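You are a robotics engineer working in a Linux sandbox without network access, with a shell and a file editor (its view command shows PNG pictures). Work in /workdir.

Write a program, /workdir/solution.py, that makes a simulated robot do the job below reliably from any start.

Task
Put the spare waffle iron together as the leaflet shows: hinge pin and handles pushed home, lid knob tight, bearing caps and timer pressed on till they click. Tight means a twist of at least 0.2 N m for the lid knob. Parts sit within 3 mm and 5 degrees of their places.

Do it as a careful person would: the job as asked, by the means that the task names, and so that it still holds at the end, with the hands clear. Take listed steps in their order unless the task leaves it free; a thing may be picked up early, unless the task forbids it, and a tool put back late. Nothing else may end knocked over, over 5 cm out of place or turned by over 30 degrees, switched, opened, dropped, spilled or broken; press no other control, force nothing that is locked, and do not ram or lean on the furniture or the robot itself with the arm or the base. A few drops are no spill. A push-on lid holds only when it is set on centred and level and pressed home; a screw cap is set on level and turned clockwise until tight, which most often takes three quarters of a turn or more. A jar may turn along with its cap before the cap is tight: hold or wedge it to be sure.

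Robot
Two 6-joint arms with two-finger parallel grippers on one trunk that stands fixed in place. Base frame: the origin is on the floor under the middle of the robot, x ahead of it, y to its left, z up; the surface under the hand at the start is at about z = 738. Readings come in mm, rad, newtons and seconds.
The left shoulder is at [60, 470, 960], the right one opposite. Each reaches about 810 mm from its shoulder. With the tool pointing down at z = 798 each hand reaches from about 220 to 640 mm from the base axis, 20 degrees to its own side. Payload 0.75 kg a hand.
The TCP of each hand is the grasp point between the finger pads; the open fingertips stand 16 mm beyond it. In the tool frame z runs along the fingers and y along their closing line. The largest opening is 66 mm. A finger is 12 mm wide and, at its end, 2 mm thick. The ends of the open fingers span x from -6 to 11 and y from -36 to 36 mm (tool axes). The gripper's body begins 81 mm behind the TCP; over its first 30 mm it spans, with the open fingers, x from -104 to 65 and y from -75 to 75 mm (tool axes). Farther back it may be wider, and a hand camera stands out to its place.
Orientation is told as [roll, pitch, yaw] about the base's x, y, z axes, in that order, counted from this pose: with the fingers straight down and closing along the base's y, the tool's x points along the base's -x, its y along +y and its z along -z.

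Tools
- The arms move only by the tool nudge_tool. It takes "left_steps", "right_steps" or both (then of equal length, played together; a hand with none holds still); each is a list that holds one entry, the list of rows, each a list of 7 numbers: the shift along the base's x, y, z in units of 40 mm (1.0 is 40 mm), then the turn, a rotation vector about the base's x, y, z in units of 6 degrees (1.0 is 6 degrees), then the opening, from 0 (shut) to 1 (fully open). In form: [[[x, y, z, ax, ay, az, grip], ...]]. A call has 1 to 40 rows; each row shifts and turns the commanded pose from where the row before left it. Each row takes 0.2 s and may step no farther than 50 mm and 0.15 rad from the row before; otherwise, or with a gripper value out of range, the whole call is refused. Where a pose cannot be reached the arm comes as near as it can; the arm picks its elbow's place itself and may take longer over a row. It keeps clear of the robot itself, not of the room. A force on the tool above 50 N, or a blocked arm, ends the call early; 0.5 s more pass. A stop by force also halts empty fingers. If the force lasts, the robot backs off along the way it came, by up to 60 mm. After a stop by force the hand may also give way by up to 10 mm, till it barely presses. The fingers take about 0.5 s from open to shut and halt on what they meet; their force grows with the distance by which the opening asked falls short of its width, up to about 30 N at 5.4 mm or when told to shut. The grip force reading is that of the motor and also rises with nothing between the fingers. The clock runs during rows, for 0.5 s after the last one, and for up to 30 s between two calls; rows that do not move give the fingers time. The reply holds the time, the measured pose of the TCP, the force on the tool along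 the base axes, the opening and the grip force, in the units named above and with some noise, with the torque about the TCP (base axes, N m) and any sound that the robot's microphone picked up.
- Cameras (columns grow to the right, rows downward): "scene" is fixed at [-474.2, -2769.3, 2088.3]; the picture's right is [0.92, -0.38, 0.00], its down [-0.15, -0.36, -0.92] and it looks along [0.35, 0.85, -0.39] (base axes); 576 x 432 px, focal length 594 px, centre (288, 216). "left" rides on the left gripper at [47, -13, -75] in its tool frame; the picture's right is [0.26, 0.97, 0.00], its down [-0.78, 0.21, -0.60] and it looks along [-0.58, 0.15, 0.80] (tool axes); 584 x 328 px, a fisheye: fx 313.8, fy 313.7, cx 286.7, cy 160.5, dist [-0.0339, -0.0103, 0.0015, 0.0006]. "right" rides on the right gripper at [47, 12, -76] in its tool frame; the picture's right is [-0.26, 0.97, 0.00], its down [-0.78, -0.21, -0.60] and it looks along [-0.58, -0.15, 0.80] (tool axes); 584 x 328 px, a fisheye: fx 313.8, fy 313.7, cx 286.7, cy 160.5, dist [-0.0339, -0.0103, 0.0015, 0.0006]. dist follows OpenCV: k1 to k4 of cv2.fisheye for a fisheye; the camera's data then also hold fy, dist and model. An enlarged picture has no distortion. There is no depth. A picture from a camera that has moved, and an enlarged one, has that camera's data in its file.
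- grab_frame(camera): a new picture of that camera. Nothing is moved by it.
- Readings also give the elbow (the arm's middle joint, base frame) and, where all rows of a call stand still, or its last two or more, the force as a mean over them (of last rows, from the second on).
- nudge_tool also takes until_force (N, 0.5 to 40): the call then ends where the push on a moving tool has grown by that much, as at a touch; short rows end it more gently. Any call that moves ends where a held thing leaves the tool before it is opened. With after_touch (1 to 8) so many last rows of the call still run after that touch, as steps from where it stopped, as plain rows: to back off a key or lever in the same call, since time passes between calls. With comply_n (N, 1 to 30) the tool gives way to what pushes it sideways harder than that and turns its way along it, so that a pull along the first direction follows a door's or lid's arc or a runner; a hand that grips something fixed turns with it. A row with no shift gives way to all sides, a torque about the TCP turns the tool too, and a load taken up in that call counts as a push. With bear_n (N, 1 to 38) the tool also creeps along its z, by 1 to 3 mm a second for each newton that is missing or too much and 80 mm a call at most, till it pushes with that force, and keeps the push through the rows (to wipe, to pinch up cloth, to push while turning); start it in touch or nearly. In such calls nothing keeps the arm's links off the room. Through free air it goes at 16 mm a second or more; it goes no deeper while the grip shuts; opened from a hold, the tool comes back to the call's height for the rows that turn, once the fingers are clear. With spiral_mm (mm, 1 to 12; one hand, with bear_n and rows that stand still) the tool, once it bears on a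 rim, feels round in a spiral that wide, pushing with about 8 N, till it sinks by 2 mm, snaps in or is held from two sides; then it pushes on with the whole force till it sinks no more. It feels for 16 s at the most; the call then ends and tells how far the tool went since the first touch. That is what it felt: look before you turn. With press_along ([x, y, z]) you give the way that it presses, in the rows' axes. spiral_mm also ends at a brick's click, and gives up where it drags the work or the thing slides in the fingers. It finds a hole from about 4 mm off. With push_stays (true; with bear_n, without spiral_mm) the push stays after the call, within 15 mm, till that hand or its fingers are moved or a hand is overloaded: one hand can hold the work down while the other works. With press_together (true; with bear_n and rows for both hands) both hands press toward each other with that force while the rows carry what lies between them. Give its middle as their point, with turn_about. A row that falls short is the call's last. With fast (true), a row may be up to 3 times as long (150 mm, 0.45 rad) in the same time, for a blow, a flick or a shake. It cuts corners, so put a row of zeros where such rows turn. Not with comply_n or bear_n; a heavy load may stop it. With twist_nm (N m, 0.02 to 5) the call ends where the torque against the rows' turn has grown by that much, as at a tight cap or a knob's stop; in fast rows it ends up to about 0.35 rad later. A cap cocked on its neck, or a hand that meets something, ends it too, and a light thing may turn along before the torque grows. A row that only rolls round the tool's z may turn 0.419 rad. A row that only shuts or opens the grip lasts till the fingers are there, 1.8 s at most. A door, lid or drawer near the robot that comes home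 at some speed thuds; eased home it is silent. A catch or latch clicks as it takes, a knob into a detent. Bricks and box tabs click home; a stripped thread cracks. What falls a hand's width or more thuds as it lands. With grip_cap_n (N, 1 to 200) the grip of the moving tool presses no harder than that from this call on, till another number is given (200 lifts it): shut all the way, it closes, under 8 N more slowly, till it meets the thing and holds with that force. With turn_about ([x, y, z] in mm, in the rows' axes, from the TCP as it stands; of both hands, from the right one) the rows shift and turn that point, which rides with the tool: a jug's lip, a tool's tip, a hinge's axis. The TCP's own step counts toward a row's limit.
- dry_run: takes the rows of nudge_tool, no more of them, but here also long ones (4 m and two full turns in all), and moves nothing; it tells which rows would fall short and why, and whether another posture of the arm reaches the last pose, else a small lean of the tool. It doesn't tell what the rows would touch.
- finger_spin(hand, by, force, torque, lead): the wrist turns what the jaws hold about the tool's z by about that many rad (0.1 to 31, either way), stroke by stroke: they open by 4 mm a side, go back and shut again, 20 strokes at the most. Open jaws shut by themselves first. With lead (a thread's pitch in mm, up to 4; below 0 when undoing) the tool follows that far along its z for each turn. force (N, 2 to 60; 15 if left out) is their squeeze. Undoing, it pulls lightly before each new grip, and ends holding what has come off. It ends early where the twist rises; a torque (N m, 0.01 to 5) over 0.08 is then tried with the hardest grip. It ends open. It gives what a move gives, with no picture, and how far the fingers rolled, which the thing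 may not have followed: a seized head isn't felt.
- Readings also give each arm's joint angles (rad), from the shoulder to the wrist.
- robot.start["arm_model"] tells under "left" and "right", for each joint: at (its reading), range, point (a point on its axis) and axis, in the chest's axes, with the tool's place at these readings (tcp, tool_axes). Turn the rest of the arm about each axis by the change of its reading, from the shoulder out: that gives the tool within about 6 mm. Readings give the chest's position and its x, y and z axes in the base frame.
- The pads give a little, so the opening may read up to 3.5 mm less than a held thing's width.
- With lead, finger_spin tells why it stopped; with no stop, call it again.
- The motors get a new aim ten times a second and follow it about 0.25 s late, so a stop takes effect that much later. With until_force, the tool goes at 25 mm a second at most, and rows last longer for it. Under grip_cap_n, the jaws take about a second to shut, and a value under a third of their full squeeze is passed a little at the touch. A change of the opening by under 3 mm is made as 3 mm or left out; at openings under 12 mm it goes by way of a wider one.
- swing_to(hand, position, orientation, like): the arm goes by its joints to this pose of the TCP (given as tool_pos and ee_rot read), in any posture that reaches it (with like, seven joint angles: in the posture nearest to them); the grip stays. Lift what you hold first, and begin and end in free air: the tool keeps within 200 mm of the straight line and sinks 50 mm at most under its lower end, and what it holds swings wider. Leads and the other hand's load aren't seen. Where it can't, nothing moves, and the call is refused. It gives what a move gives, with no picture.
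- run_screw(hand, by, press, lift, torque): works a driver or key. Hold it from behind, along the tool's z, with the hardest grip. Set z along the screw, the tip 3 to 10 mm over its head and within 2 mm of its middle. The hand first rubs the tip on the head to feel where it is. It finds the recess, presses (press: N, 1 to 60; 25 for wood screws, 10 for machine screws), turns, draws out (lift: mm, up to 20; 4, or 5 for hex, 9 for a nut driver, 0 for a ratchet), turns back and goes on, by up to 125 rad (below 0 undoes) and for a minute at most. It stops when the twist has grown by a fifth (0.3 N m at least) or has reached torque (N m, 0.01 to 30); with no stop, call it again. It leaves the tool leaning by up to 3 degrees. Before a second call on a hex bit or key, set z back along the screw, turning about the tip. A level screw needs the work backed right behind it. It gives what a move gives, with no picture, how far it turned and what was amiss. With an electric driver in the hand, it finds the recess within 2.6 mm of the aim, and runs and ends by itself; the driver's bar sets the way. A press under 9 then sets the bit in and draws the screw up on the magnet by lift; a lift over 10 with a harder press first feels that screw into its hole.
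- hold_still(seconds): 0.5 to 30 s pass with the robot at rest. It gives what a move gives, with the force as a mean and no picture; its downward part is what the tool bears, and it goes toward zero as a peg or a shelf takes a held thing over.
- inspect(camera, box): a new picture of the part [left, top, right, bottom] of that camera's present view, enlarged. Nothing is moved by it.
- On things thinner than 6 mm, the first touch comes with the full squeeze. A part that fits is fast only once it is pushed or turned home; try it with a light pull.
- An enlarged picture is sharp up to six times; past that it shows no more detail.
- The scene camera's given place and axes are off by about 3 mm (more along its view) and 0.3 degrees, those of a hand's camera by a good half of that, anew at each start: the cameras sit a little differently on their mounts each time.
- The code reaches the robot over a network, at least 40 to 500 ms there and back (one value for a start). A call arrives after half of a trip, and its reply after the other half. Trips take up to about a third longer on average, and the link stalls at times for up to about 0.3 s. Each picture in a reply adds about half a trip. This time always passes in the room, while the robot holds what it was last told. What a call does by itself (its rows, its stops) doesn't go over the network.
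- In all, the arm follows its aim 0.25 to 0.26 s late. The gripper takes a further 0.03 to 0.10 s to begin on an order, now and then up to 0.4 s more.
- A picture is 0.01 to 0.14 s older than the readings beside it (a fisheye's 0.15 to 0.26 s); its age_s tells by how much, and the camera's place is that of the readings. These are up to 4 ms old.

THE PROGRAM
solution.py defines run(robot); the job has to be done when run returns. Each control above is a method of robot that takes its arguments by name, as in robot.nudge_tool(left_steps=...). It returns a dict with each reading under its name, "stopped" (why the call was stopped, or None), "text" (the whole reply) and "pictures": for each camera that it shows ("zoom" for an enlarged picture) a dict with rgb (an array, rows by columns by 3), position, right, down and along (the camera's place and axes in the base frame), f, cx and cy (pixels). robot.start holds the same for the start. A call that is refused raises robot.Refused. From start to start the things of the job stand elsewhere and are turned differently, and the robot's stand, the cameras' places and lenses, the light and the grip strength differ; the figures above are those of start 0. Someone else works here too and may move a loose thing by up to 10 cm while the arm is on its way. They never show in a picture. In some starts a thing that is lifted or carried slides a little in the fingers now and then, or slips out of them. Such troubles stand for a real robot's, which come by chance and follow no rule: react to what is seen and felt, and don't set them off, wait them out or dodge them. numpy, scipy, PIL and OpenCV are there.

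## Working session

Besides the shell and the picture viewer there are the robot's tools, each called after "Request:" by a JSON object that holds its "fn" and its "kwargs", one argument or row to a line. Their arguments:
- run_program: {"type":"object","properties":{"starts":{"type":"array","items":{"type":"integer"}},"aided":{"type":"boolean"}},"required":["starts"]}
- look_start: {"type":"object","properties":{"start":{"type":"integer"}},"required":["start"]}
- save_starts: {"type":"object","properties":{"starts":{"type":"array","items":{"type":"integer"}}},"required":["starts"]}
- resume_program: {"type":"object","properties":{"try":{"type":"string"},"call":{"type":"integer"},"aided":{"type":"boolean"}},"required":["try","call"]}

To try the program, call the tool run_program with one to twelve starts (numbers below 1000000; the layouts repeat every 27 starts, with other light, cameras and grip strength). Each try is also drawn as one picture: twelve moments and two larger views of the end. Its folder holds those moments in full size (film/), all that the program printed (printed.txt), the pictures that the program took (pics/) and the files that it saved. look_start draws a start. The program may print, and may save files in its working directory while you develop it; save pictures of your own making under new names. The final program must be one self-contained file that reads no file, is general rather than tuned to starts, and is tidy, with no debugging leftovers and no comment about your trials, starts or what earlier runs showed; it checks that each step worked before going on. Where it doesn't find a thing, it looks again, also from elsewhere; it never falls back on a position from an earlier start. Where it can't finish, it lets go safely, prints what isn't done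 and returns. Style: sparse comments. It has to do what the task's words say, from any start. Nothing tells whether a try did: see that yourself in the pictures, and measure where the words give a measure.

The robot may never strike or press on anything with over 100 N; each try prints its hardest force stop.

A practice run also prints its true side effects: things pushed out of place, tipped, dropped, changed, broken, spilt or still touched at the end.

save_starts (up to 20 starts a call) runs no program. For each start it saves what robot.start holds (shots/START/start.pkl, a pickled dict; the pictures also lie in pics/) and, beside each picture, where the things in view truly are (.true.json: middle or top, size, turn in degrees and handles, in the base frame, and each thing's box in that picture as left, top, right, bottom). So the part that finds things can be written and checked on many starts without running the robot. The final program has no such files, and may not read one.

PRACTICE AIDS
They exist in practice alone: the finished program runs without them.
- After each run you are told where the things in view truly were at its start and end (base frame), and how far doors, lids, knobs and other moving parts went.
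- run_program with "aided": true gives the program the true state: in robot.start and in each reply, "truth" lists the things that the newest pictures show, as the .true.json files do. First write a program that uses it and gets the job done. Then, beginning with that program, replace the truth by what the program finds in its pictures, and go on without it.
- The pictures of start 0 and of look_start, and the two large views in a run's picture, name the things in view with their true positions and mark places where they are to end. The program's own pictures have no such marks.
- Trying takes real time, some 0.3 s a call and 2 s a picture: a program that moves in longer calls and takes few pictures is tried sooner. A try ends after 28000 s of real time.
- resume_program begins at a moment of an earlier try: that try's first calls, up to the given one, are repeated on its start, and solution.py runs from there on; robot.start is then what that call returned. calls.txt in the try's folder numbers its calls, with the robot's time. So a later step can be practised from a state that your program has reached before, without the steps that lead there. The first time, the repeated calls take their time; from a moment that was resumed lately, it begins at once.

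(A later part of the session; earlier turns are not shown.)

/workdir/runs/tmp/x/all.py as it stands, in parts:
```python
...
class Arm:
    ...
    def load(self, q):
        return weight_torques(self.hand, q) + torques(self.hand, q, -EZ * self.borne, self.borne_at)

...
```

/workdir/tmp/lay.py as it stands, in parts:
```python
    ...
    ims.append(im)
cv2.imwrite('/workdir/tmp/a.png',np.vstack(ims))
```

Request:
{"fn": "run_program", "kwargs": {
  "starts": [200,201,202,203,204,205,206,207,208,209,210,211]
}}

```text
start 200: the program ran to its end; ended at 1469 s after 643 calls; force stops 0; side effects: none; picture: runs/069_start200/film.png
truly, at the start (base frame, mm): waffle iron frame middle [592.0, -108.0, 789.0], turned -97.0 degrees; drip pan middle [651.0, -575.0, 753.0], turned -82.0 degrees; bearing block middle [302.0, -20.0, 757.0], turned 62.0 degrees; bearing block middle [358.0, 30.0, 757.0], turned -86.0 degrees; iron housing middle [389.0, 272.0, 761.0], turned -95.0 degrees; eared waffle grid middle [658.0, 193.0, 749.0], turned -97.0 degrees; bossed waffle grid middle [679.0, 437.0, 766.0], turned 131.0 degrees; iron lid middle [333.0, -493.0, 760.0], turned -99.0 degrees; hinge pin middle [556.0, -382.0, 747.0], turned -90.0 degrees; iron handle middle [425.0, -146.0, 747.0], turned -123.0 degrees; iron handle middle [441.0, 6.0, 747.0], turned 128.0 degrees; bearing cap middle [352.0, -181.0, 755.0], turned -166.0 degrees; bearing cap middle [284.0, -104.0, 755.0], turned 87.0 degrees; lid knob middle [434.0, -250.0, 747.0], turned -80.0 degrees; clip-on timer middle [367.0, -246.0, 747.0], turned -11.0 degrees
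truly, at the end (base frame, mm): waffle iron frame middle [408.0, -140.0, 789.0], turned -128.0 degrees; drip pan middle [409.0, -140.0, 771.0], turned 52.0 degrees; bearing block middle [317.0, -258.0, 849.0], turned -128.0 degrees; iron housing middle [419.0, 268.0, 761.0], turned -136.0 degrees; eared waffle grid middle [658.0, 193.0, 749.0], turned -97.0 degrees; bossed waffle grid middle [679.0, 437.0, 766.0], turned 131.0 degrees; iron lid middle [329.0, -509.0, 760.0], turned -98.0 degrees; hinge pin middle [556.0, -382.0, 747.0], turned -90.0 degrees; iron handle middle [491.0, -435.0, 747.0], turned 143.0 degrees; iron handle middle [497.0, 137.0, 747.0], turned -128.0 degrees; bearing cap middle [410.0, -607.0, 755.0], turned 173.0 degrees; bearing cap middle [506.0, -659.0, 755.0], turned -9.0 degrees; lid knob middle [441.0, -351.0, 747.0], turned -57.0 degrees; clip-on timer middle [486.0, -564.0, 747.0], turned -7.0 degrees
Trying again: the frame is not where it was.
Trying again: the frame is not where it was.
Trying again: the frame is not where it was.
Trying again: the hands do not both get at the housing.
Trying again: the hands do not both get at the housing.
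Trying again: the hands do not both get at the housing.
Trying again: the hands do not both get at the housing.
Trying again: the hands do not both get at the housing.
Stopped: the hands do not both get at the housing. Not done: housing, bearing cap, bearing cap, handle, eared grid, bossed grid, lid, hinge pin, lid knob, timer, handle.

start 201: the program ran to its end; ended at 2208 s after 1304 calls; force stops 0; side effects: none; picture: runs/069_start201/film.png
truly, at the start (base frame, mm): waffle iron frame middle [589.0, -144.0, 799.0], turned -88.0 degrees; drip pan middle [749.0, -562.0, 763.0], turned -166.0 degrees; bearing block middle [378.0, -48.0, 767.0], turned 10.0 degrees; bearing block middle [435.0, -47.0, 767.0], turned 151.0 degrees; iron housing middle [359.0, 249.0, 771.0], turned -89.0 degrees; eared waffle grid middle [603.0, 139.0, 759.0], turned -89.0 degrees; bossed waffle grid middle [649.0, 350.0, 776.0], turned 77.0 degrees; iron lid middle [402.0, -597.0, 770.0], turned -89.0 degrees; hinge pin middle [386.0, -212.0, 757.0], turned -64.0 degrees; iron handle middle [655.0, -377.0, 757.0], turned 126.0 degrees; iron handle middle [537.0, -350.0, 757.0], turned 175.0 degrees; bearing cap middle [313.0, -5.0, 765.0], turned -103.0 degrees; bearing cap middle [375.0, -141.0, 765.0], turned -90.0 degrees; lid knob middle [296.0, -170.0, 757.0], turned 34.0 degrees; clip-on timer middle [438.0, -332.0, 757.0], turned -130.0 degrees
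truly, at the end (base frame, mm): waffle iron frame middle [382.0, -137.0, 799.0], turned -88.0 degrees; drip pan middle [381.0, -136.0, 781.0], turned -88.0 degrees; bearing block middle [377.0, 14.0, 859.0], turned -89.0 degrees; iron housing middle [383.0, -177.0, 877.0], turned -88.0 degrees; eared waffle grid middle [382.0, -135.0, 869.0], turned -88.0 degrees; bossed waffle grid middle [381.0, -135.0, 904.0], turned 16.0 degrees; iron lid middle [384.0, -198.0, 905.0], turned -88.0 degrees; hinge pin middle [364.0, -20.0, 892.0], turned -88.0 degrees; iron handle middle [390.0, -356.0, 904.0], turned -88.0 degrees; iron handle middle [389.0, -358.0, 872.0], turned -88.0 degrees; bearing cap middle [377.0, 13.0, 869.0], turned 91.0 degrees; bearing cap middle [387.0, -287.0, 869.0], turned -88.0 degrees; lid knob middle [381.0, -135.0, 928.0], turned 22.0 degrees
truly, parts that move: high chair tray turns from 0 (shut) to 95 (open) degrees: -0 at the start, -0 to -0 on the way, -0 at the end
The waffle iron is assembled.

start 202: the program ran to its end; ended at 2345 s after 1360 calls; force stops 0; side effects: none; picture: runs/069_start202/film.png
truly, at the start (base frame, mm): waffle iron frame middle [633.0, -177.0, 790.0], turned -85.0 degrees; drip pan middle [763.0, -588.0, 754.0], turned -129.0 degrees; bearing block middle [305.0, -209.0, 758.0], turned -22.0 degrees; bearing block middle [373.0, -333.0, 758.0], turned -60.0 degrees; iron housing middle [369.0, 228.0, 762.0], turned -86.0 degrees; eared waffle grid middle [611.0, 140.0, 750.0], turned -84.0 degrees; bossed waffle grid middle [661.0, 380.0, 767.0], turned -31.0 degrees; iron lid middle [443.0, -563.0, 761.0], turned -82.0 degrees; hinge pin middle [308.0, -316.0, 748.0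], turned 160.0 degrees; iron handle middle [406.0, -257.0, 748.0], turned -178.0 degrees; iron handle middle [592.0, -545.0, 748.0], turned 104.0 degrees; bearing cap middle [316.0, -142.0, 756.0], turned 10.0 degrees; bearing cap middle [388.0, -58.0, 756.0], turned 62.0 degrees; lid knob middle [474.0, -69.0, 748.0], turned -22.0 degrees; clip-on timer middle [442.0, -328.0, 748.0], turned 156.0 degrees
truly, at the end (base frame, mm): waffle iron frame middle [374.0, -135.0, 790.0], turned -85.0 degrees; drip pan middle [373.0, -136.0, 772.0], turned -85.0 degrees; bearing block middle [361.0, 15.0, 850.0], turned -85.0 degrees; iron housing middle [378.0, -175.0, 868.0], turned -85.0 degrees; eared waffle grid middle [374.0, -133.0, 860.0], turned -85.0 degrees; bossed waffle grid middle [373.0, -132.0, 896.0], turned -61.0 degrees; iron lid middle [380.0, -195.0, 897.0], turned -85.0 degrees; hinge pin middle [351.0, -19.0, 883.0], turned -85.0 degrees; iron handle middle [393.0, -354.0, 864.0], turned -85.0 degrees; iron handle middle [394.0, -353.0, 895.0], turned -85.0 degrees; bearing cap middle [361.0, 15.0, 860.0], turned -85.0 degrees; bearing cap middle [387.0, -284.0, 860.0], turned -85.0 degrees; lid knob middle [373.0, -132.0, 919.0], turned -60.0 degrees; clip-on timer middle [379.0, -191.0, 919.0], turned -86.0 degrees
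truly, parts that move: high chair tray turns from 0 (shut) to 95 (open) degrees: -0 at the start, -0 to -0 on the way, -0 at the end
Trying again: the timer is not where it was.
The waffle iron is assembled.

start 203: the program ran to its end; ended at 2339 s after 1324 calls; force stops 0; side effects: none; picture: runs/069_start203/film.png
truly, at the start (base frame, mm): waffle iron frame middle [562.0, -203.0, 787.0], turned -97.0 degrees; drip pan middle [676.0, -688.0, 751.0], turned -101.0 degrees; bearing block middle [422.0, -158.0, 755.0], turned 1.0 degrees; bearing block middle [417.0, -86.0, 755.0], turned 68.0 degrees; iron housing middle [370.0, 194.0, 760.0], turned -95.0 degrees; eared waffle grid middle [596.0, 79.0, 748.0], turned -96.0 degrees; bossed waffle grid middle [667.0, 306.0, 764.0], turned 24.0 degrees; iron lid middle [292.0, -599.0, 758.0], turned -92.0 degrees; hinge pin middle [286.0, -304.0, 745.0], turned 102.0 degrees; iron handle middle [392.0, -350.0, 745.0], turned -68.0 degrees; iron handle middle [558.0, -476.0, 745.0], turned -73.0 degrees; bearing cap middle [347.0, -110.0, 753.0], turned -72.0 degrees; bearing cap middle [282.0, -64.0, 753.0], turned 158.0 degrees; lid knob middle [250.0, -214.0, 746.0], turned -148.0 degrees; clip-on timer middle [351.0, -235.0, 745.0], turned -64.0 degrees
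truly, at the end (base frame, mm): waffle iron frame middle [348.0, -130.0, 787.0], turned -98.0 degrees; drip pan middle [348.0, -130.0, 769.0], turned -98.0 degrees; bearing block middle [327.0, -279.0, 847.0], turned 82.0 degrees; iron housing middle [342.0, -171.0, 866.0], turned -98.0 degrees; eared waffle grid middle [348.0, -129.0, 858.0], turned -98.0 degrees; bossed waffle grid middle [348.0, -129.0, 893.0], turned -30.0 degrees; iron lid middle [339.0, -191.0, 894.0], turned -98.0 degrees; hinge pin middle [349.0, -13.0, 881.0], turned -97.0 degrees; iron handle middle [317.0, -349.0, 861.0], turned -98.0 degrees; iron handle middle [317.0, -348.0, 893.0], turned -98.0 degrees; bearing cap middle [368.0, 18.0, 858.0], turned -98.0 degrees; bearing cap middle [327.0, -279.0, 858.0], turned 82.0 degrees; lid knob middle [348.0, -129.0, 917.0], turned -170.0 degrees; clip-on timer middle [340.0, -187.0, 916.0], turned -99.0 degrees
truly, parts that move: high chair tray turns from 0 (shut) to 95 (open) degrees: -0 at the start, -0 to -0 on the way, -0 at the end
Trying again: the lid slipped out.
The waffle iron is assembled.

start 204: the program ran to its end; ended at 2323 s after 1323 calls; force stops 0; side effects: none; picture: runs/069_start204/film.png
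truly, at the start (base frame, mm): waffle iron frame middle [599.0, -188.0, 802.0], turned -92.0 degrees; drip pan middle [612.0, -657.0, 766.0], turned 86.0 degrees; bearing block middle [346.0, -79.0, 770.0], turned 35.0 degrees; bearing block middle [415.0, -76.0, 770.0], turned -136.0 degrees; iron housing middle [388.0, 190.0, 774.0], turned -92.0 degrees; eared waffle grid middle [630.0, 132.0, 762.0], turned -91.0 degrees; bossed waffle grid middle [695.0, 332.0, 779.0], turned -88.0 degrees; iron lid middle [367.0, -593.0, 773.0], turned -92.0 degrees; hinge pin middle [434.0, -179.0, 760.0], turned -155.0 degrees; iron handle middle [446.0, -328.0, 760.0], turned -84.0 degrees; iron handle middle [522.0, -450.0, 760.0], turned -85.0 degrees; bearing cap middle [297.0, -162.0, 768.0], turned -23.0 degrees; bearing cap middle [366.0, -326.0, 768.0], turned 15.0 degrees; lid knob middle [367.0, -217.0, 760.0], turned 160.0 degrees; clip-on timer middle [293.0, -316.0, 760.0], turned -162.0 degrees
truly, at the end (base frame, mm): waffle iron frame middle [376.0, -134.0, 802.0], turned -94.0 degrees; drip pan middle [376.0, -134.0, 784.0], turned -94.0 degrees; bearing block middle [367.0, -284.0, 862.0], turned -94.0 degrees; iron housing middle [374.0, -174.0, 880.0], turned -94.0 degrees; eared waffle grid middle [376.0, -133.0, 872.0], turned -94.0 degrees; bossed waffle grid middle [377.0, -132.0, 907.0], turned -140.0 degrees; iron lid middle [372.0, -195.0, 908.0], turned -94.0 degrees; hinge pin middle [371.0, -17.0, 895.0], turned -93.0 degrees; iron handle middle [363.0, -354.0, 875.0], turned -94.0 degrees; bearing cap middle [386.0, 15.0, 872.0], turned 86.0 degrees; bearing cap middle [367.0, -284.0, 872.0], turned 86.0 degrees; lid knob middle [377.0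, -132.0, 931.0], turned 142.0 degrees; clip-on timer middle [372.0, -191.0, 930.0], turned -94.0 degrees
truly, parts that move: high chair tray turns from 0 (shut) to 95 (open) degrees: -0 at the start, -0 to -0 on the way, -0 at the end
The waffle iron is assembled.

start 205: the program ran to its end; ended at 2210 s after 1337 calls; force stops 0; side effects: iron knob on the floor; picture: runs/069_start205/film.png
truly, at the start (base frame, mm): waffle iron frame middle [616.0, -162.0, 799.0], turned -94.0 degrees; drip pan middle [598.0, -672.0, 763.0], turned -3.0 degrees; bearing block middle [408.0, -106.0, 767.0], turned 27.0 degrees; bearing block middle [337.0, -53.0, 767.0], turned -94.0 degrees; iron housing middle [391.0, 234.0, 771.0], turned -96.0 degrees; eared waffle grid middle [636.0, 134.0, 759.0], turned -93.0 degrees; bossed waffle grid middle [756.0, 351.0, 776.0], turned 146.0 degrees; iron lid middle [350.0, -552.0, 770.0], turned -92.0 degrees; hinge pin middle [434.0, -305.0, 757.0], turned -112.0 degrees; iron handle middle [507.0, -428.0, 757.0], turned -63.0 degrees; iron handle middle [664.0, -429.0, 757.0], turned 78.0 degrees; bearing cap middle [325.0, -242.0, 765.0], turned 76.0 degrees; bearing cap middle [340.0, -106.0, 765.0], turned -103.0 degrees; lid knob middle [311.0, -162.0, 757.0], turned -68.0 degrees; clip-on timer middle [386.0, -179.0, 757.0], turned 143.0 degrees
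truly, at the end (base frame, mm): waffle iron frame middle [377.0, -146.0, 799.0], turned -94.0 degrees; drip pan middle [376.0, -145.0, 781.0], turned 86.0 degrees; bearing block middle [387.0, 4.0, 859.0], turned -94.0 degrees; bearing block middle [368.0, -295.0, 859.0], turned 86.0 degrees; iron housing middle [375.0, -186.0, 877.0], turned -94.0 degrees; eared waffle grid middle [378.0, -145.0, 869.0], turned -94.0 degrees; bossed waffle grid middle [379.0, -146.0, 905.0], turned 106.0 degrees; iron lid middle [338.0, -619.0, 770.0], turned -94.0 degrees; hinge pin middle [527.0, -506.0, 757.0], turned -95.0 degrees; iron handle middle [664.0, -429.0, 757.0], turned 78.0 degrees; bearing cap middle [387.0, 4.0, 869.0], turned -94.0 degrees; bearing cap middle [368.0, -295.0, 869.0], turned -94.0 degrees; lid knob middle [105.0, -943.0, 21.0], turned -118.0 degrees; clip-on timer middle [431.0, -709.0, 757.0], turned 177.0 degrees
truly, parts that move: high chair tray turns from 0 (shut) to 95 (open) degrees: -0 at the start, -0 to -0 on the way, -0 at the end
Trying again: the bossed grid is too far out to be lifted.
Trying again: the bossed grid is too far out to be lifted.
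Trying again: the lid slipped out.
Stopped: not found: lid knob. Not done: lid, hinge pin, lid knob, timer, handle.

start 206: the program ran to its end; ended at 2312 s after 1267 calls; force stops 0; side effects: none; picture: runs/069_start206/film.png
truly, at the start (base frame, mm): waffle iron frame middle [630.0, -215.0, 793.0], turned -89.0 degrees; drip pan middle [704.0, -694.0, 757.0], turned 119.0 degrees; bearing block middle [378.0, -106.0, 761.0], turned -138.0 degrees; bearing block middle [425.0, -229.0, 761.0], turned 94.0 degrees; iron housing middle [363.0, 165.0, 766.0], turned -86.0 degrees; eared waffle grid middle [617.0, 94.0, 754.0], turned -86.0 degrees; bossed waffle grid middle [688.0, 318.0, 770.0], turned 93.0 degrees; iron lid middle [441.0, -627.0, 764.0], turned -83.0 degrees; hinge pin middle [295.0, -229.0, 751.0], turned 173.0 degrees; iron handle middle [436.0, -340.0, 751.0], turned -78.0 degrees; iron handle middle [735.0, -517.0, 751.0], turned -169.0 degrees; bearing cap middle [458.0, -95.0, 759.0], turned -76.0 degrees; bearing cap middle [361.0, -220.0, 759.0], turned -116.0 degrees; lid knob middle [448.0, -159.0, 752.0], turned -20.0 degrees; clip-on timer middle [595.0, -491.0, 751.0], turned -56.0 degrees
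truly, at the end (base frame, mm): waffle iron frame middle [375.0, -129.0, 793.0], turned -90.0 degrees; drip pan middle [376.0, -129.0, 775.0], turned 90.0 degrees; bearing block middle [375.0, 22.0, 853.0], turned 90.0 degrees; iron housing middle [376.0, -169.0, 872.0], turned -90.0 degrees; eared waffle grid middle [376.0, -127.0, 864.0], turned -90.0 degrees; bossed waffle grid middle [376.0, -127.0, 899.0], turned 40.0 degrees; iron lid middle [376.0, -190.0, 900.0], turned -90.0 degrees; hinge pin middle [362.0, -12.0, 887.0], turned -89.0 degrees; iron handle middle [376.0, -349.0, 867.0], turned -90.0 degrees; iron handle middle [377.0, -348.0, 899.0], turned -90.0 degrees; bearing cap middle [375.0, 21.0, 864.0], turned -90.0 degrees; bearing cap middle [375.0, -279.0, 864.0], turned -89.0 degrees; lid knob middle [376.0, -127.0, 923.0], turned -80.0 degrees; clip-on timer middle [376.0, -185.0, 922.0], turned -90.0 degrees
truly, parts that move: high chair tray turns from 0 (shut) to 95 (open) degrees: -0 at the start, -0 to -0 on the way, -0 at the end
The waffle iron is assembled.

start 207: the program ran to its end; ended at 2423 s after 1199 calls; force stops 0; side effects: none; picture: runs/069_start207/film.png
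truly, at the start (base frame, mm): waffle iron frame middle [599.0, -189.0, 785.0], turned -95.0 degrees; drip pan middle [669.0, -645.0, 749.0], turned -51.0 degrees; bearing block middle [437.0, -125.0, 753.0], turned -71.0 degrees; bearing block middle [383.0, -76.0, 753.0], turned -163.0 degrees; iron housing middle [380.0, 204.0, 758.0], turned -94.0 degrees; eared waffle grid middle [621.0, 95.0, 746.0], turned -96.0 degrees; bossed waffle grid middle [696.0, 302.0, 762.0], turned -8.0 degrees; iron lid middle [359.0, -578.0, 756.0], turned -92.0 degrees; hinge pin middle [400.0, -207.0, 743.0], turned -51.0 degrees; iron handle middle [270.0, -289.0, 743.0], turned -43.0 degrees; iron handle middle [532.0, -427.0, 743.0], turned 164.0 degrees; bearing cap middle [352.0, -319.0, 751.0], turned -11.0 degrees; bearing cap middle [306.0, -73.0, 751.0], turned 163.0 degrees; lid knob middle [310.0, -142.0, 744.0], turned -134.0 degrees; clip-on timer middle [424.0, -303.0, 743.0], turned -154.0 degrees
truly, at the end (base frame, mm): waffle iron frame middle [352.0, -127.0, 785.0], turned -95.0 degrees; drip pan middle [352.0, -127.0, 767.0], turned 85.0 degrees; bearing block middle [365.0, 23.0, 845.0], turned -95.0 degrees; bearing block middle [339.0, -276.0, 845.0], turned -95.0 degrees; iron housing middle [349.0, -166.0, 863.0], turned -95.0 degrees; eared waffle grid middle [353.0, -125.0, 855.0], turned -95.0 degrees; bossed waffle grid middle [353.0, -124.0, 891.0], turned -52.0 degrees; iron lid middle [347.0, -187.0, 892.0], turned -95.0 degrees; hinge pin middle [349.0, -9.0, 879.0], turned -95.0 degrees; iron handle middle [333.0, -346.0, 859.0], turned -95.0 degrees; iron handle middle [334.0, -345.0, 890.0], turned -95.0 degrees; bearing cap middle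 [339.0, -276.0, 855.0], turned 85.0 degrees; bearing cap middle [365.0, 23.0, 855.0], turned -95.0 degrees; lid knob middle [353.0, -124.0, 914.0], turned 171.0 degrees; clip-on timer middle [348.0, -183.0, 914.0], turned -95.0 degrees
truly, parts that move: high chair tray turns from 0 (shut) to 95 (open) degrees: -0 at the start, -0 to -0 on the way, -0 at the end
The waffle iron is assembled.

start 208: the program ran to its end; ended at 2508 s after 1398 calls; force stops 0; side effects: none; picture: runs/069_start208/film.png
truly, at the start (base frame, mm): waffle iron frame middle [680.0, -195.0, 796.0], turned -86.0 degrees; drip pan middle [760.0, -642.0, 760.0], turned -115.0 degrees; bearing block middle [437.0, -152.0, 764.0], turned 159.0 degrees; bearing block middle [476.0, -312.0, 764.0], turned 89.0 degrees; iron housing middle [407.0, 137.0, 769.0], turned -84.0 degrees; eared waffle grid middle [665.0, 93.0, 757.0], turned -88.0 degrees; bossed waffle grid middle [733.0, 333.0, 773.0], turned -69.0 degrees; iron lid middle [480.0, -598.0, 767.0], turned -89.0 degrees; hinge pin middle [645.0, -455.0, 754.0], turned -28.0 degrees; iron handle middle [548.0, -303.0, 754.0], turned -95.0 degrees; iron handle middle [509.0, -215.0, 754.0], turned -153.0 degrees; bearing cap middle [531.0, -126.0, 762.0], turned 4.0 degrees; bearing cap middle [405.0, -277.0, 762.0], turned 162.0 degrees; lid knob middle [486.0, -363.0, 755.0], turned -97.0 degrees; clip-on timer middle [755.0, -457.0, 754.0], turned -169.0 degrees
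truly, at the end (base frame, mm): waffle iron frame middle [431.0, -137.0, 796.0], turned -86.0 degrees; drip pan middle [431.0, -137.0, 778.0], turned -86.0 degrees; iron housing middle [434.0, -177.0, 874.0], turned -86.0 degrees; eared waffle grid middle [432.0, -135.0, 866.0], turned -86.0 degrees; iron lid middle [435.0, -198.0, 903.0], turned -86.0 degrees; hinge pin middle [411.0, -21.0, 890.0], turned -86.0 degrees; iron handle middle [445.0, -357.0, 870.0], turned -86.0 degrees; iron handle middle [445.0, -356.0, 901.0], turned -86.0 degrees; bearing cap middle [422.0, 13.0, 866.0], turned -86.0 degrees; bearing cap middle [440.0, -286.0, 866.0], turned -86.0 degrees; lid knob middle [431.0, -135.0, 925.0], turned -87.0 degrees; clip-on timer middle [434.0, -193.0, 925.0], turned -86.0 degrees
truly, parts that move: high chair tray turns from 0 (shut) to 95 (open) degrees: -0 at the start, -0 to -0 on the way, -0 at the end
Trying again: the housing slipped out.
Trying again: the bearing block is not where it was.
Trying again: the housing slipped out.
Trying again: the bossed grid is too far out to be lifted.
The waffle iron is assembled.

start 209: the program ran to its end; ended at 2454 s after 1317 calls; force stops 0; side effects: none; picture: runs/069_start209/film.png
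truly, at the start (base frame, mm): waffle iron frame middle [599.0, -130.0, 791.0], turned -99.0 degrees; drip pan middle [609.0, -583.0, 755.0], turned -131.0 degrees; bearing block middle [303.0, -196.0, 759.0], turned -36.0 degrees; bearing block middle [413.0, -4.0, 759.0], turned 95.0 degrees; iron housing middle [398.0, 265.0, 763.0], turned -96.0 degrees; eared waffle grid middle [674.0, 191.0, 751.0], turned 84.0 degrees; bossed waffle grid middle [723.0, 400.0, 768.0], turned 159.0 degrees; iron lid middle [321.0, -485.0, 762.0], turned -94.0 degrees; hinge pin middle [386.0, -192.0, 749.0], turned 86.0 degrees; iron handle middle [385.0, -259.0, 749.0], turned -14.0 degrees; iron handle middle [614.0, -380.0, 749.0], turned -29.0 degrees; bearing cap middle [306.0, 8.0, 757.0], turned -61.0 degrees; bearing cap middle [387.0, -104.0, 757.0], turned -99.0 degrees; lid knob middle [298.0, -72.0, 749.0], turned 51.0 degrees; clip-on timer middle [453.0, -85.0, 749.0], turned -98.0 degrees
truly, at the end (base frame, mm): waffle iron frame middle [349.0, -124.0, 791.0], turned -99.0 degrees; drip pan middle [349.0, -125.0, 773.0], turned -99.0 degrees; bearing block middle [373.0, 24.0, 851.0], turned 81.0 degrees; bearing block middle [326.0, -272.0, 851.0], turned -99.0 degrees; iron housing middle [343.0, -164.0, 869.0], turned -99.0 degrees; eared waffle grid middle [350.0, -123.0, 861.0], turned 81.0 degrees; bossed waffle grid middle [350.0, -122.0, 896.0], turned 82.0 degrees; iron lid middle [340.0, -185.0, 897.0], turned -99.0 degrees; hinge pin middle [355.0, -7.0, 884.0], turned -98.0 degrees; iron handle middle [316.0, -342.0, 864.0], turned -99.0 degrees; iron handle middle [316.0, -341.0, 896.0], turned -99.0 degrees; bearing cap middle [372.0,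 24.0, 861.0], turned -99.0 degrees; bearing cap middle [326.0, -272.0, 861.0], turned -98.0 degrees; lid knob middle [350.0, -122.0, 920.0], turned 22.0 degrees; clip-on timer middle [341.0, -180.0, 921.0], turned -99.0 degrees
truly, parts that move: high chair tray turns from 0 (shut) to 95 (open) degrees: -0 at the start, -0 to -0 on the way, -0 at the end
Trying again: the timer is not where it was.
Trying again: the bossed grid is too far out to be lifted.
The waffle iron is assembled.

start 210: the program ran to its end; ended at 1561 s after 811 calls; force stops 0; side effects: none; picture: runs/069_start210/film.png
truly, at the start (base frame, mm): waffle iron frame middle [607.0, -197.0, 789.0], turned -97.0 degrees; drip pan middle [664.0, -625.0, 753.0], turned -178.0 degrees; bearing block middle [298.0, -60.0, 757.0], turned 121.0 degrees; bearing block middle [329.0, -298.0, 757.0], turned -100.0 degrees; iron housing middle [413.0, 197.0, 762.0], turned -93.0 degrees; eared waffle grid middle [639.0, 113.0, 750.0], turned -95.0 degrees; bossed waffle grid middle [716.0, 320.0, 766.0], turned 104.0 degrees; iron lid middle [326.0, -591.0, 760.0], turned -98.0 degrees; hinge pin middle [429.0, -105.0, 747.0], turned 15.0 degrees; iron handle middle [419.0, -351.0, 747.0], turned -170.0 degrees; iron handle middle [525.0, -467.0, 747.0], turned 164.0 degrees; bearing cap middle [436.0, -207.0, 755.0], turned 80.0 degrees; bearing cap middle [350.0, -167.0, 755.0], turned -69.0 degrees; lid knob middle [263.0, -115.0, 748.0], turned 38.0 degrees; clip-on timer middle [445.0, -281.0, 747.0], turned -84.0 degrees
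truly, at the end (base frame, mm): waffle iron frame middle [346.0, -128.0, 789.0], turned -100.0 degrees; drip pan middle [346.0, -129.0, 771.0], turned -100.0 degrees; bearing block middle [321.0, -276.0, 849.0], turned 80.0 degrees; iron housing middle [340.0, -168.0, 868.0], turned -100.0 degrees; eared waffle grid middle [639.0, 113.0, 750.0], turned -95.0 degrees; bossed waffle grid middle [716.0, 320.0, 766.0], turned 104.0 degrees; iron lid middle [326.0, -591.0, 760.0], turned -98.0 degrees; hinge pin middle [533.0, -401.0, 747.0], turned -96.0 degrees; iron handle middle [309.0, -346.0, 863.0], turned -100.0 degrees; iron handle middle [525.0, -467.0, 747.0], turned 164.0 degrees; bearing cap middle [320.0, -276.0, 859.0], turned 80.0 degrees; bearing cap middle [373.0, 20.0, 859.0], turned -100.0 degrees; lid knob middle [375.0, -667.0, 748.0], turned -28.0 degrees; clip-on timer middle [435.0, -411.0, 747.0], turned -156.0 degrees
Trying again: the bearing block is not where it was.
Trying again: the fingers missed the eared grid.
Trying again: the fingers missed the eared grid.
Trying again: the fingers missed the eared grid.
Trying again: the fingers missed the eared grid.
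Trying again: the fingers missed the eared grid.
Stopped: the fingers missed the eared grid. Not done: eared grid, bossed grid, lid, hinge pin, lid knob, timer, handle.

start 211: the program ran to its end; ended at 2563 s after 1322 calls; force stops 0; side effects: none; picture: runs/069_start211/film.png
truly, at the start (base frame, mm): waffle iron frame middle [615.0, -151.0, 801.0], turned -91.0 degrees; drip pan middle [694.0, -622.0, 765.0], turned -114.0 degrees; bearing block middle [449.0, -39.0, 769.0], turned -43.0 degrees; bearing block middle [348.0, -273.0, 769.0], turned 32.0 degrees; iron housing middle [387.0, 245.0, 774.0], turned -87.0 degrees; eared waffle grid middle [632.0, 145.0, 762.0], turned -91.0 degrees; bossed waffle grid middle [646.0, 377.0, 778.0], turned 116.0 degrees; iron lid middle [374.0, -553.0, 772.0], turned -90.0 degrees; hinge pin middle [374.0, -323.0, 759.0], turned 90.0 degrees; iron handle middle [643.0, -410.0, 759.0], turned -27.0 degrees; iron handle middle [554.0, -407.0, 759.0], turned -80.0 degrees; bearing cap middle [391.0, -21.0, 767.0], turned -13.0 degrees; bearing cap middle [458.0, -249.0, 767.0], turned 138.0 degrees; lid knob middle [284.0, -186.0, 760.0], turned -87.0 degrees; clip-on timer middle [377.0, -204.0, 759.0], turned 120.0 degrees
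truly, at the end (base frame, mm): waffle iron frame middle [370.0, -135.0, 801.0], turned -90.0 degrees; drip pan middle [370.0, -135.0, 783.0], turned -90.0 degrees; bearing block middle [369.0, -285.0, 861.0], turned -90.0 degrees; bearing block middle [371.0, 15.0, 861.0], turned 90.0 degrees; iron housing middle [370.0, -175.0, 880.0], turned -90.0 degrees; eared waffle grid middle [370.0, -134.0, 871.0], turned -90.0 degrees; bossed waffle grid middle [371.0, -134.0, 907.0], turned 36.0 degrees; iron lid middle [370.0, -196.0, 908.0], turned -90.0 degrees; hinge pin middle [358.0, -18.0, 895.0], turned -90.0 degrees; iron handle middle [369.0, -355.0, 906.0], turned -90.0 degrees; iron handle middle [369.0, -355.0, 875.0], turned -90.0 degrees; bearing cap middle [371.0, 15.0, 871.0], turned 90.0 degrees; bearing cap middle [369.0, -285.0, 871.0], turned -90.0 degrees; lid knob middle [371.0, -134.0, 930.0], turned 55.0 degrees; clip-on timer middle [370.0, -192.0, 931.0], turned -90.0 degrees
truly, parts that move: high chair tray turns from 0 (shut) to 95 (open) degrees: -0 at the start, -0 to -0 on the way, -0 at the end
The waffle iron is assembled.
```

```bash
cd /workdir && ls runs/069_start200 && ls runs/069_start200/pics | wc -l && ls runs/069_start200/pics | sed -n '1,4p' && cat runs/069_start200/printed.txt | head; ls runs/069_start200/film; cat src/l_pair.py
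```

```text
calls.txt
film
film.png
pics
printed.txt
solution.py
356
000_left.json
000_left.png
000_right.json
000_right.png
Trying again: the frame is not where it was.
Trying again: the frame is not where it was.
Trying again: the frame is not where it was.
Trying again: the hands do not both get at the housing.
Trying again: the hands do not both get at the housing.
Trying again: the hands do not both get at the housing.
Trying again: the hands do not both get at the housing.
Trying again: the hands do not both get at the housing.
Stopped: the hands do not both get at the housing. Not done: housing, bearing cap, bearing cap, handle, eared grid, bossed grid, lid, hinge pin, lid knob, timer, handle.
00_0s.png
01_50s.png
02_88s.png
03_154s.png
04_226s.png
05_354s.png
06_487s.png
07_712s.png
08_833s.png
09_1030s.png
10_1204s.png
11_1469s.png


# ---------------------------------------------------------------- parts that take both hands

OVER = 56
BOTH_GRIPS = {HOUSING: (grips_at((-116, 0, 40), EY, 55, play=5.5), grips_at((232, 0, 22), EY, 14.6, play=10)),
              EARED: ([g for g in every_grip(EARED) if apply(g.T, PAD)[1] > 35],
                      [g for g in every_grip(EARED) if apply(g.T, PAD)[1] < -100])}


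def passing(poses, step):
    """The poses on a way through the given ones."""
    found = []
    for A, B in zip(poses, poses[1:]):
        far, turned = gap(A, B)
        n = int(max(far, 300 * turned) / step) + 1
        found += [blend(A, B, (k + 1) / n) for k in range(n)]
    return found


class Pair(Fitter):
    def plan_both(self, seat, start, rooms=None):
        """The handiest (cost, left grip, right grip) to bring a part from start to its seat, or None."""
        least, rooms = 0.5 if rooms else -2.0, rooms or [Room(self, arm, False, [seat.part]) for arm in self.arms]
        way = [start] + passing([start, level_with(start, seat.pose(OVER))], 36)
        way += passing([way[-1], seat.pose(OVER)], 80) + [seat.pose(seat.short)]
        options = []
        for arm, room, grips in list(zip(self.arms, rooms, BOTH_GRIPS[seat.kind]))[::-1]:
            options.insert(0, [])
            rated = [(g.cost + self.worst_stance(arm, [T @ g.T for T in way], seat.kind.weight / 2), g)
                     for g in grips if arm.joints(way[-1] @ g.T) is not None]
            for cost, g in sorted(rated, key=lambda r: r[0]):
                if cost < np.inf and len(options[0]) < 5 and arm.joints(start @ g.T @ pose(-55 * EZ)) is not None:
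                    first, last = (room.clearance(arm.joints(T @ g.T), g.opening)
                                   for T in (start, seat.pose(seat.short + 3)))
                    if first > least and last > 0.5:
                        cost += max(0, 9 - first) / 12 + max(0, 3 - first) / 4
                        options[0].append((cost, g, apply(g.T, hand_points(g.opening))))
            if not options[0]:
                return None
        pairs = [(a + b, left, right) for a, left, P in options[0] for b, right, Q in options[1]
                 if nearest(cKDTree(P), Q, 50).min() > 48]
        return min(pairs, key=lambda p: p[0], default=None)

    def better_places(self, seat, places):
        """Those poses on the table from which both hands take a part clearly more easily than from where it lies."""
        if seat.part.parent is not self.table:
            return []
        now = self.plan_both(seat, seat.part.pose())
        rooms = [Room(self, arm, False, [seat.part] + self.loose_small()) for arm in self.arms]
        plans = [(self.plan_both(seat, self.table.pose() @ T, rooms), T) for T in places]
        better = [(plan[0], T) for plan, T in plans if plan and (not now or plan[0] < now[0] - 0.6)]
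        return sorted(better, key=lambda p: p[0])

    def stage_housing(self, seat):
        places = self.better_places(seat, [T for _, T in sorted(self.housing_places(), key=lambda p: p[0])[:72:3]])
        if places:
            self.move_large(self.housing, self.left, places)

    def free_way(self, part, goal, room):
        """Stops by which a flat part gets over the table to goal, or None."""
        start, dice, rim = part.pose(), self.belief.dice, part.kind.coarse
        rim = rim[np.linalg.norm(rim[:, :2], axis=1) > 84]
        spare = lambda stops: nearest(room.things, [apply(T, rim) for T in passing([start] + stops, 15)], 22).min(1)
        best = np.inf, [shifted(blend(start, goal, k / 4), (0, 40, 0)) for k in (1, 2, 3)] + [goal]
        for k in range(450):
            stops, step = list(best[1]), dice.randn(4) * (40, 40, 0, 0.4) * dice.rand()
            stops[k % 3] = stops[k % 3] @ flat(*step)
            best = min(best, (np.sum(1 + np.maximum(0, 22 - spare(stops)) ** 3 / 80), stops), key=lambda b: b[0])
        return best[1] if spare(best[1]).min() > max(3, 8 - 2 * self.tries) else None

    def plan_slide(self, part, goal, room):
        """A grip and the stops by which the left hand draws a part over the table to goal, or None."""
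        arm, start = self.left, part.pose()
        stops = self.free_way(part, min(alike(part.kind, goal), key=lambda T: gap(T, start)[1]), room)
        poses = [start] + passing([start] + (stops or []), 25)
        rated = [(g.cost + self.worst_stance(arm, [start @ g.T @ pose(-55 * EZ)] + [T @ g.T for T in poses]), g)
                 for g in every_grip(part.kind) if stops]
        for cost, grip in sorted(rated, key=lambda r: r[0]):
            if cost < np.inf and all(room.clearance(arm.joints(T @ grip.T), grip.opening) > 3 for T in poses):
                return grip, stops
        return None

    def slide(self, arm, part, grip, stops):
        self.reach_for(arm, part, grip)
        self.grasp(arm, part, grip)
        arm.borne, arm.borne_at, arm.touching = part.kind.weight / 4, PAD, None
        try:
            for T in passing([part.pose()] + stops, 90):
                self.glide(arm, shifted(T, 5 * EZ) @ inv(part.local), 8)
            arm.touching = self.table
            self.advance(arm, lambda: stops[-1] @ inv(part.local), -EZ, 4.0, 2.0)
        finally:
            local = self.laid_like(part, UPRIGHT)
            self.let_go(arm, self.table, local, lying(local, 2.0, 2.0))
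        self.sight(arm, part)

    def stage_eared(self, seat):
        """Draws the grid to the frame's front left corner, where the right hand gets at one of its ears."""
        part, corner = seat.part, apply(self.frame.local, (-295, -20, 0))
        places = [T for turn in (30, 42, 52, 62) for _, T in sorted(
            self.spots(part, [flat(0, 0, 0, turn * DEG)], 14, self.loose_small(), from_edge=-20),
            key=lambda spot: np.linalg.norm(spot[1][:3, 3] - corner))[self.tries % 3:78:3]]
        self.face_right(part)
        room = Room(self, self.left, False, [part] + self.loose_small())
        for _, T in self.better_places(seat, places):
            if plan := self.plan_slide(part, self.table.pose() @ T, room):
                swept = [apply(B, EARED.coarse) for B in passing([part.pose()] + plan[1], 25)]
                self.clear_spot(np.vstack(swept + [apply(T, 1.25 * EARED.coarse)]))
                self.slide(self.left, part, *plan)
                return self.face_right(part)

    def face_right(self, part):
        """Both ears are alike; the one that the right hand takes counts as the front one."""
        if part.pose()[:2, 1] @ (1, 0.5) < 0:
            part.put(part.parent, part.local @ flat(0, 0, 0, np.pi), spread(1.5, 1.5, 0.5, 0.3, 0.3, 1.5))

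    def holders(self, part):
        return [arm for arm in self.arms if arm.held is part and arm.has_hold()]

    def carry(self, part, goals, step):
        """Moves a part through some poses with the hands that hold it."""
        arms, now, helper = self.holders(part), part.pose(), self.other(part.parent)
        poses = passing([now] + goals, step)
        paths = {arm: [arm.joints(T @ inv(now) @ arm.pose(), 0.0) for T in poses] for arm in arms}
        for arm, path in paths.items():
            if any(q is None for q in path):
                arm.hold.cost += 0.5
                raise Trouble(f"the {arm.hand} hand does not reach with the {part.kind.name}")
        pad = lambda arm: apply(inv(part.pose()) @ arm.pose(), PAD)
        pivot, was = pad(part.parent), pad(helper)
        if not self.send({arm: arm.rows(path) + arm.still(2) for arm, path in paths.items()}):
            raise Trouble(f"the hands were stopped with the {part.kind.name}")
        for arm in arms:
            if arm.touching is None:
                arm.learn()
        if helper in arms:
            turn = np.cross(unit(was - pivot), unit(pad(helper) - pivot))
            part.local = part.local @ pose(pivot, rot(turn)) @ pose(-pivot)

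    def study_by_both(self, part, much=1.0):
        if len(self.holders(part)) < 2:
            raise Trouble(f"the {part.kind.name} slipped out")
        pivot = pose(apply(inv(part.local), PAD))
        doubt = lambda k: part.loosen(seen_from(pivot, spread(0.8, 0.6, 0.8, 1.0, 0.5, 0.3) * k * k))
        doubt(much)
        for arm in self.arms:
            view = self.picture(arm)
            self.search(view, [part], doubt)
            self.measure_work(view)

    def lower_by_both(self, seat):
        part = seat.part
        for k in range(4):
            for out in (12, 5, 3):
                self.study_by_both(part)
                self.carry(part, [seat.pose(seat.depth + out)], 4)
            for arm in self.arms:
                arm.touching = seat.base
            for out in [*range(seat.depth, int(seat.short) - 1, -3)] + [-2] * (not seat.short):
                sway = [shifted(seat.pose(out + 2), 0.8 * k * seat.across(a)) for a in range(7) if k and out > 3]
                self.carry(part, sway + [seat.pose(out)], 2)
            self.unsettle()
            self.study_by_both(part)
            self.report(seat)
            if seat.out() < 1.5 * seat.short + 2.5 and seat.turned() < 4:
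                return
            self.carry(part, [seat.pose(seat.depth + 12)], 4)
            for arm in self.arms:
                arm.touching = None
        raise Trouble(f"the {part.kind.name} does not go in")

    def share_load(self, part):
        levers = [np.linalg.norm(apply(part.pose(), part.kind.centre) - arm.pose()[:3, 3]) for arm in self.arms]
        for arm, lever in zip(self.arms, levers[::-1]):
            arm.held, arm.slipped, arm.touching = part, False, None
            arm.borne, arm.borne_at = part.kind.weight * lever / sum(levers), PAD

    def bring_by_both(self, seat, lead):
        """Lifts a part over the posts and lowers it into its seat; lead is the hand with the firmer grip."""
        part, start = seat.part, (seat.part.parent, seat.part.local)
        plan = self.plan_both(seat, part.pose())
        if plan is None:
            raise Trouble(f"the hands do not both get at the {part.kind.name}")
        for arm, arm.hold in zip(self.arms, plan[1:]):
            self.reach_for(arm, part, arm.hold)
        for arm in self.arms:
            arm.grip = 0.0
        self.send({arm: arm.still(5) for arm in self.arms})
        part.put(lead, inv(lead.pose()) @ part.pose(), spread(1, 1, 0.5, 1, 0.5, 0.5))
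        self.share_load(part)
        try:
            if len(self.holders(part)) < 2:
                raise Trouble(f"the fingers missed the {part.kind.name}")
            self.carry(part, [shifted(part.pose(), 25 * EZ)], 5)
            self.study_by_both(part, 2)
            self.carry(part, [level_with(start[0].pose() @ start[1], seat.pose(OVER)), seat.pose(OVER)], 11)
            self.lower_by_both(seat)
        except Trouble:
            self.bring_down(seat, start)
            raise

    def bring_down(self, seat, start):
        """Ends a carry that has gone wrong: back at its start if that can be, else where the part is."""
        part, ends = seat.part, [start, (seat.base, seat.local)]
        holders, over_start = self.holders(part), level_with(start[0].pose() @ start[1], seat.pose(OVER))
        below = [end for end in ends if np.linalg.norm((end[0].pose() @ end[1] - part.pose())[:2, 3]) < 20]
        end = None
        try:
            if len(holders) == 1:
                part.put(holders[0], inv(holders[0].pose()) @ part.pose(), spread(1, 1, 1, 1, 1, 1))
                self.leave(self.other(holders[0]))
                if not below:
                    self.catch_again(part, holders[0])
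            if len(self.holders(part)) == 2 and not (below and below[0] is start):
                self.carry(part, [level_with(part.pose(), over_start), over_start], 8)
                below = [start]
            if holders:
                self.carry(part, [below[0][0].pose() @ below[0][1]], 5)
                end = below[0]
        finally:
            if end is None:
                for arm in self.holders(part):
                    low = shifted(self.table.pose(), 30 * EZ)
                    self.advance(arm, lambda: level_with(arm.pose(), low), -EZ, 3.0, step=8.0)
            self.release_by_both(part, *(end or (self.table, self.laid_like(part, UPRIGHT))))
            if end is None:
                self.lose(part)
                self.dropped.append(part.kind)

    def catch_again(self, part, holder):
        """Takes hold again of the end that has slipped from one hand, and lifts it as it was."""
        arm, level, held, fits = self.other(holder), part.pose(), part.local, []
        holder.touching = part
        views = [self.picture(eye) for eye in self.arms]
        for angle in np.arange(-48, 49, 4) * DEG:
            local = pose(PAD, ry(angle)) @ pose(-PAD) @ held
            cov = seen_from(inv(local) @ pose(PAD), spread(2, 1, 2, 2, 2.5, 2))
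            part.put(holder, local, cov)
            if part.centre()[2] < apply(level, part.shape.middle)[2] + 1:
                found = [self.expect(view, part).best(self.belief.dice) for view in views]
                fits.append((sum(max(0, f.worth() - 0.35) * min(f.shown, 120) for f in found), local, cov))
        part.put(holder, *max(fits, key=lambda f: f[0])[1:])
        if not any([self.measure(view, part) for view in views]):
            raise Trouble(f"the {part.kind.name} hangs out of sight")
        _, arm.hold = self.handiest([arm], part, BOTH_GRIPS[part.kind][self.arms.index(arm)], [level])
        self.reach_for(arm, part, arm.hold)
        self.set_grip(arm, 0)
        self.share_load(part)
        if not arm.has_hold():
            raise Trouble(f"the fingers missed the {part.kind.name}")
        self.carry(part, [level], 5)

    def leave(self, arm):
        arm.held, arm.borne = None, 0.0
        self.relax(arm)
        self.draw_back(arm, arm.hold.opening)

    def release_by_both(self, part, base, local):
        arms = [arm for arm in self.arms if arm.held is part]
        part.put(base, local, spread(2, 2, 2, 2, 1, 1))
        part.fitted = base is not self.table
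        for arm in arms:
            arm.borne, arm.held, arm.touching = 0.0, None, part
        self.relax(*arms)
        for arm in arms:
            arm.grip = arm.hold.opening / 66
        self.send({arm: arm.still(4) for arm in arms})
        for arm in arms:
            self.draw_back(arm, arm.hold.opening)
```

View /workdir/runs/069_start200/film.png

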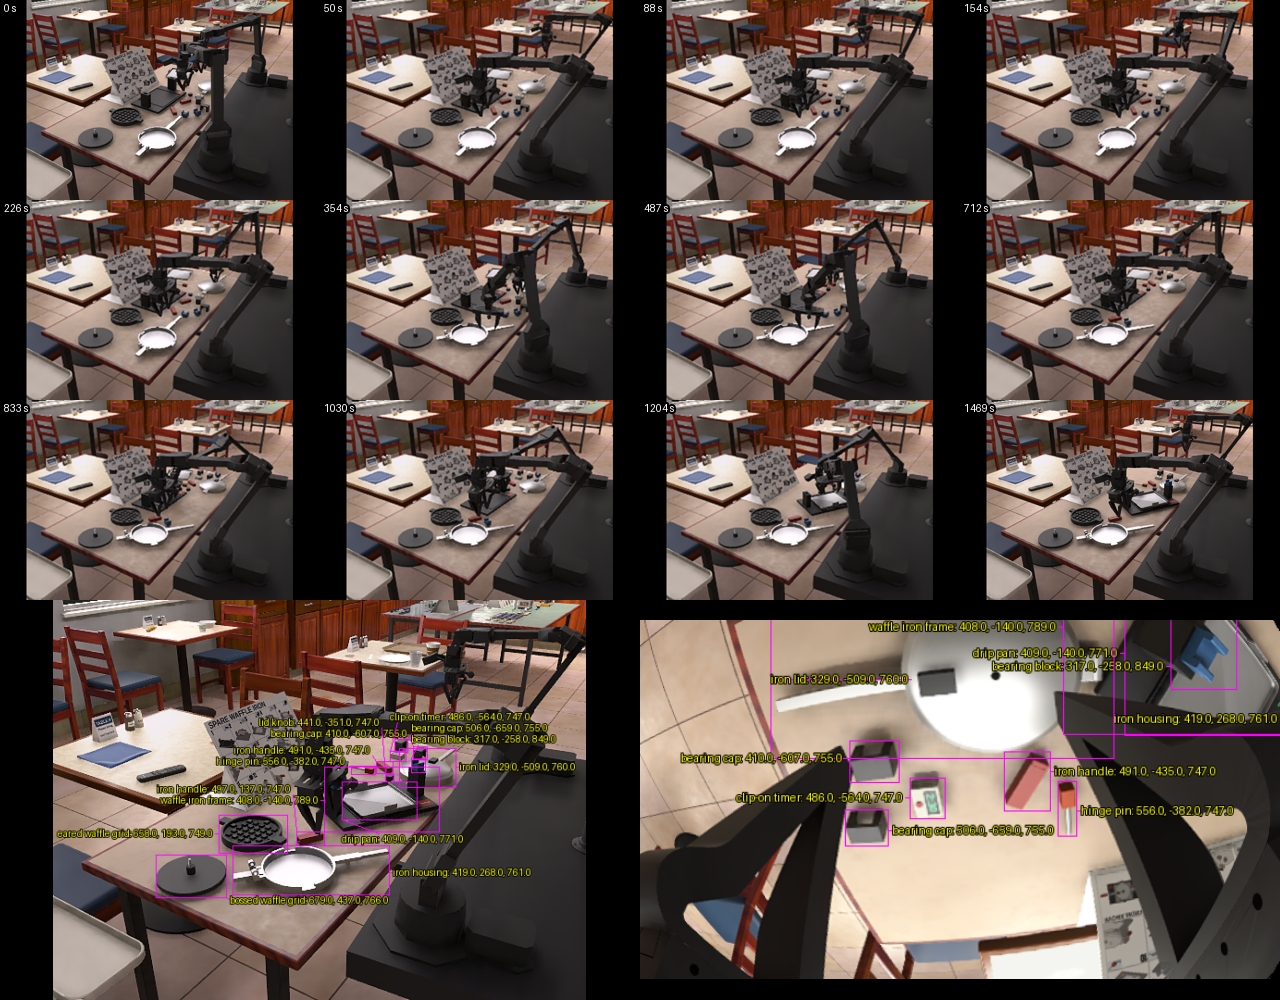

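```bash
cd /workdir && cat > tmp/mont.py <<'E'
import sys,glob,json,cv2,numpy as np
run,cols,sc=sys.argv[1],int(sys.argv[2]),float(sys.argv[3]); ims=[]
for n in sys.argv[4:]:
    for f in sorted(glob.glob(f'/workdir/runs/{run}/pics/{int(n):03d}_*.png'))[:1]:
        im=cv2.imread(f); k=min(584*sc/im.shape[1],328*sc/im.shape[0]); im=cv2.resize(im,None,fx=k,fy=k,interpolation=cv2.INTER_AREA)
        c=np.zeros((int(328*sc)+1,int(584*sc)+1,3),np.uint8); c[:im.shape[0],:im.shape[1]]=im
        cv2.putText(c,f.split('/')[-1][:-4],(2,14),0,.5,(0,255,255)); ims.append(c)
while len(ims)%cols: ims.append(ims[0]*0)
cv2.imwrite('/workdir/tmp/a.png',np.vstack([np.hstack(ims[i:i+cols]) for i in range(0,len(ims),cols)]))
E
cat > tmp/pl.py <<'E'
import sys,glob,json,numpy as np
run,a,b=sys.argv[1],float(sys.argv[2]),float(sys.argv[3])
calls=[l.split() for l in open(f'/workdir/runs/{run}/calls.txt')]
pc=[c for c in calls if c[3] in('grab_frame','inspect')]
fs=[f for f in sorted(glob.glob(f'/workdir/runs/{run}/pics/*.json'),key=lambda f:int(f.split('/')[-1].split('_')[0])) if not f.split('/')[-1].startswith('000')]
print(len(pc),len(fs))
for c,f in zip(pc,fs):
    if a<=float(c[1])<=b:
        j=json.load(open(f)); print('c'+c[0],c[1],f.split('/')[-1][:-5],np.round(j['position']).astype(int),end=' | ')
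E
python tmp/pl.py 069_start200 740 1100
```

```text
175 175
c329 747.1 378_right [447 -75 893] | c341 768.6 391_right [446 -98 838] | c343 772.7 393_right [381 -73 828] | c349 784.8 399_right [378 -74 888] | c351 789.6 401_right [ 292 -204 1230] | c353 793.6 404_right [ 374 -179 1188] | c356 807.8 407_right [458 -82 895] | c370 833.4 422_right [450 -96 842] | c372 837.5 424_right [383 -69 836] | c378 849.5 430_right [372 -67 895] | c380 854.3 432_right [ 286 -198 1224] | c382 858.4 434_right [ 372 -185 1192] | c385 872.4 437_right [448 -77 898] | c398 896.7 451_right [447 -95 842] | c400 900.8 453_right [383 -72 836] | c406 913.0 459_right [380 -75 891] | c408 917.7 461_right [ 290 -196 1223] | c410 921.9 463_right [ 372 -187 1192] | c413 936.0 467_right [447 -78 897] | c425 957.3 479_right [446 -96 842] | c427 961.4 481_right [ 440 -116  842] | c429 965.1 483_right [ 431 -128  843] | c436 978.3 491_right [ 410 -111  907] | c438 982.1 493_right [449 -76 901] | c451 1005.5 506_right [437 -90 845] | c453 1009.7 508_right [424 -97 846] | c455 1013.8 510_right [ 411 -101  846] | c457 1017.4 512_right [ 396 -103  846] | c464 1030.3 520_right [401 -96 910] | c466 1033.2 522_right [403 -77 903] | c478 1055.4 534_right [393 -88 845] | c480 1059.5 536_right [383 -94 845] | c482 1064.0 538_right [372 -99 846] | c489 1077.1 545_right [ 370 -102  906] | c491 1084.1 547_right [ 453 -305  947] | c499 1099.9 556_right [ 418 -308  890] | 
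```

```bash
cd /workdir && rm -f tmp/a.png; python tmp/mont.py 069_start200 3 0.8 378 391 393 399 401 407 422 424 430 451 453 459 479 483 491
```

```text
(no output)
```

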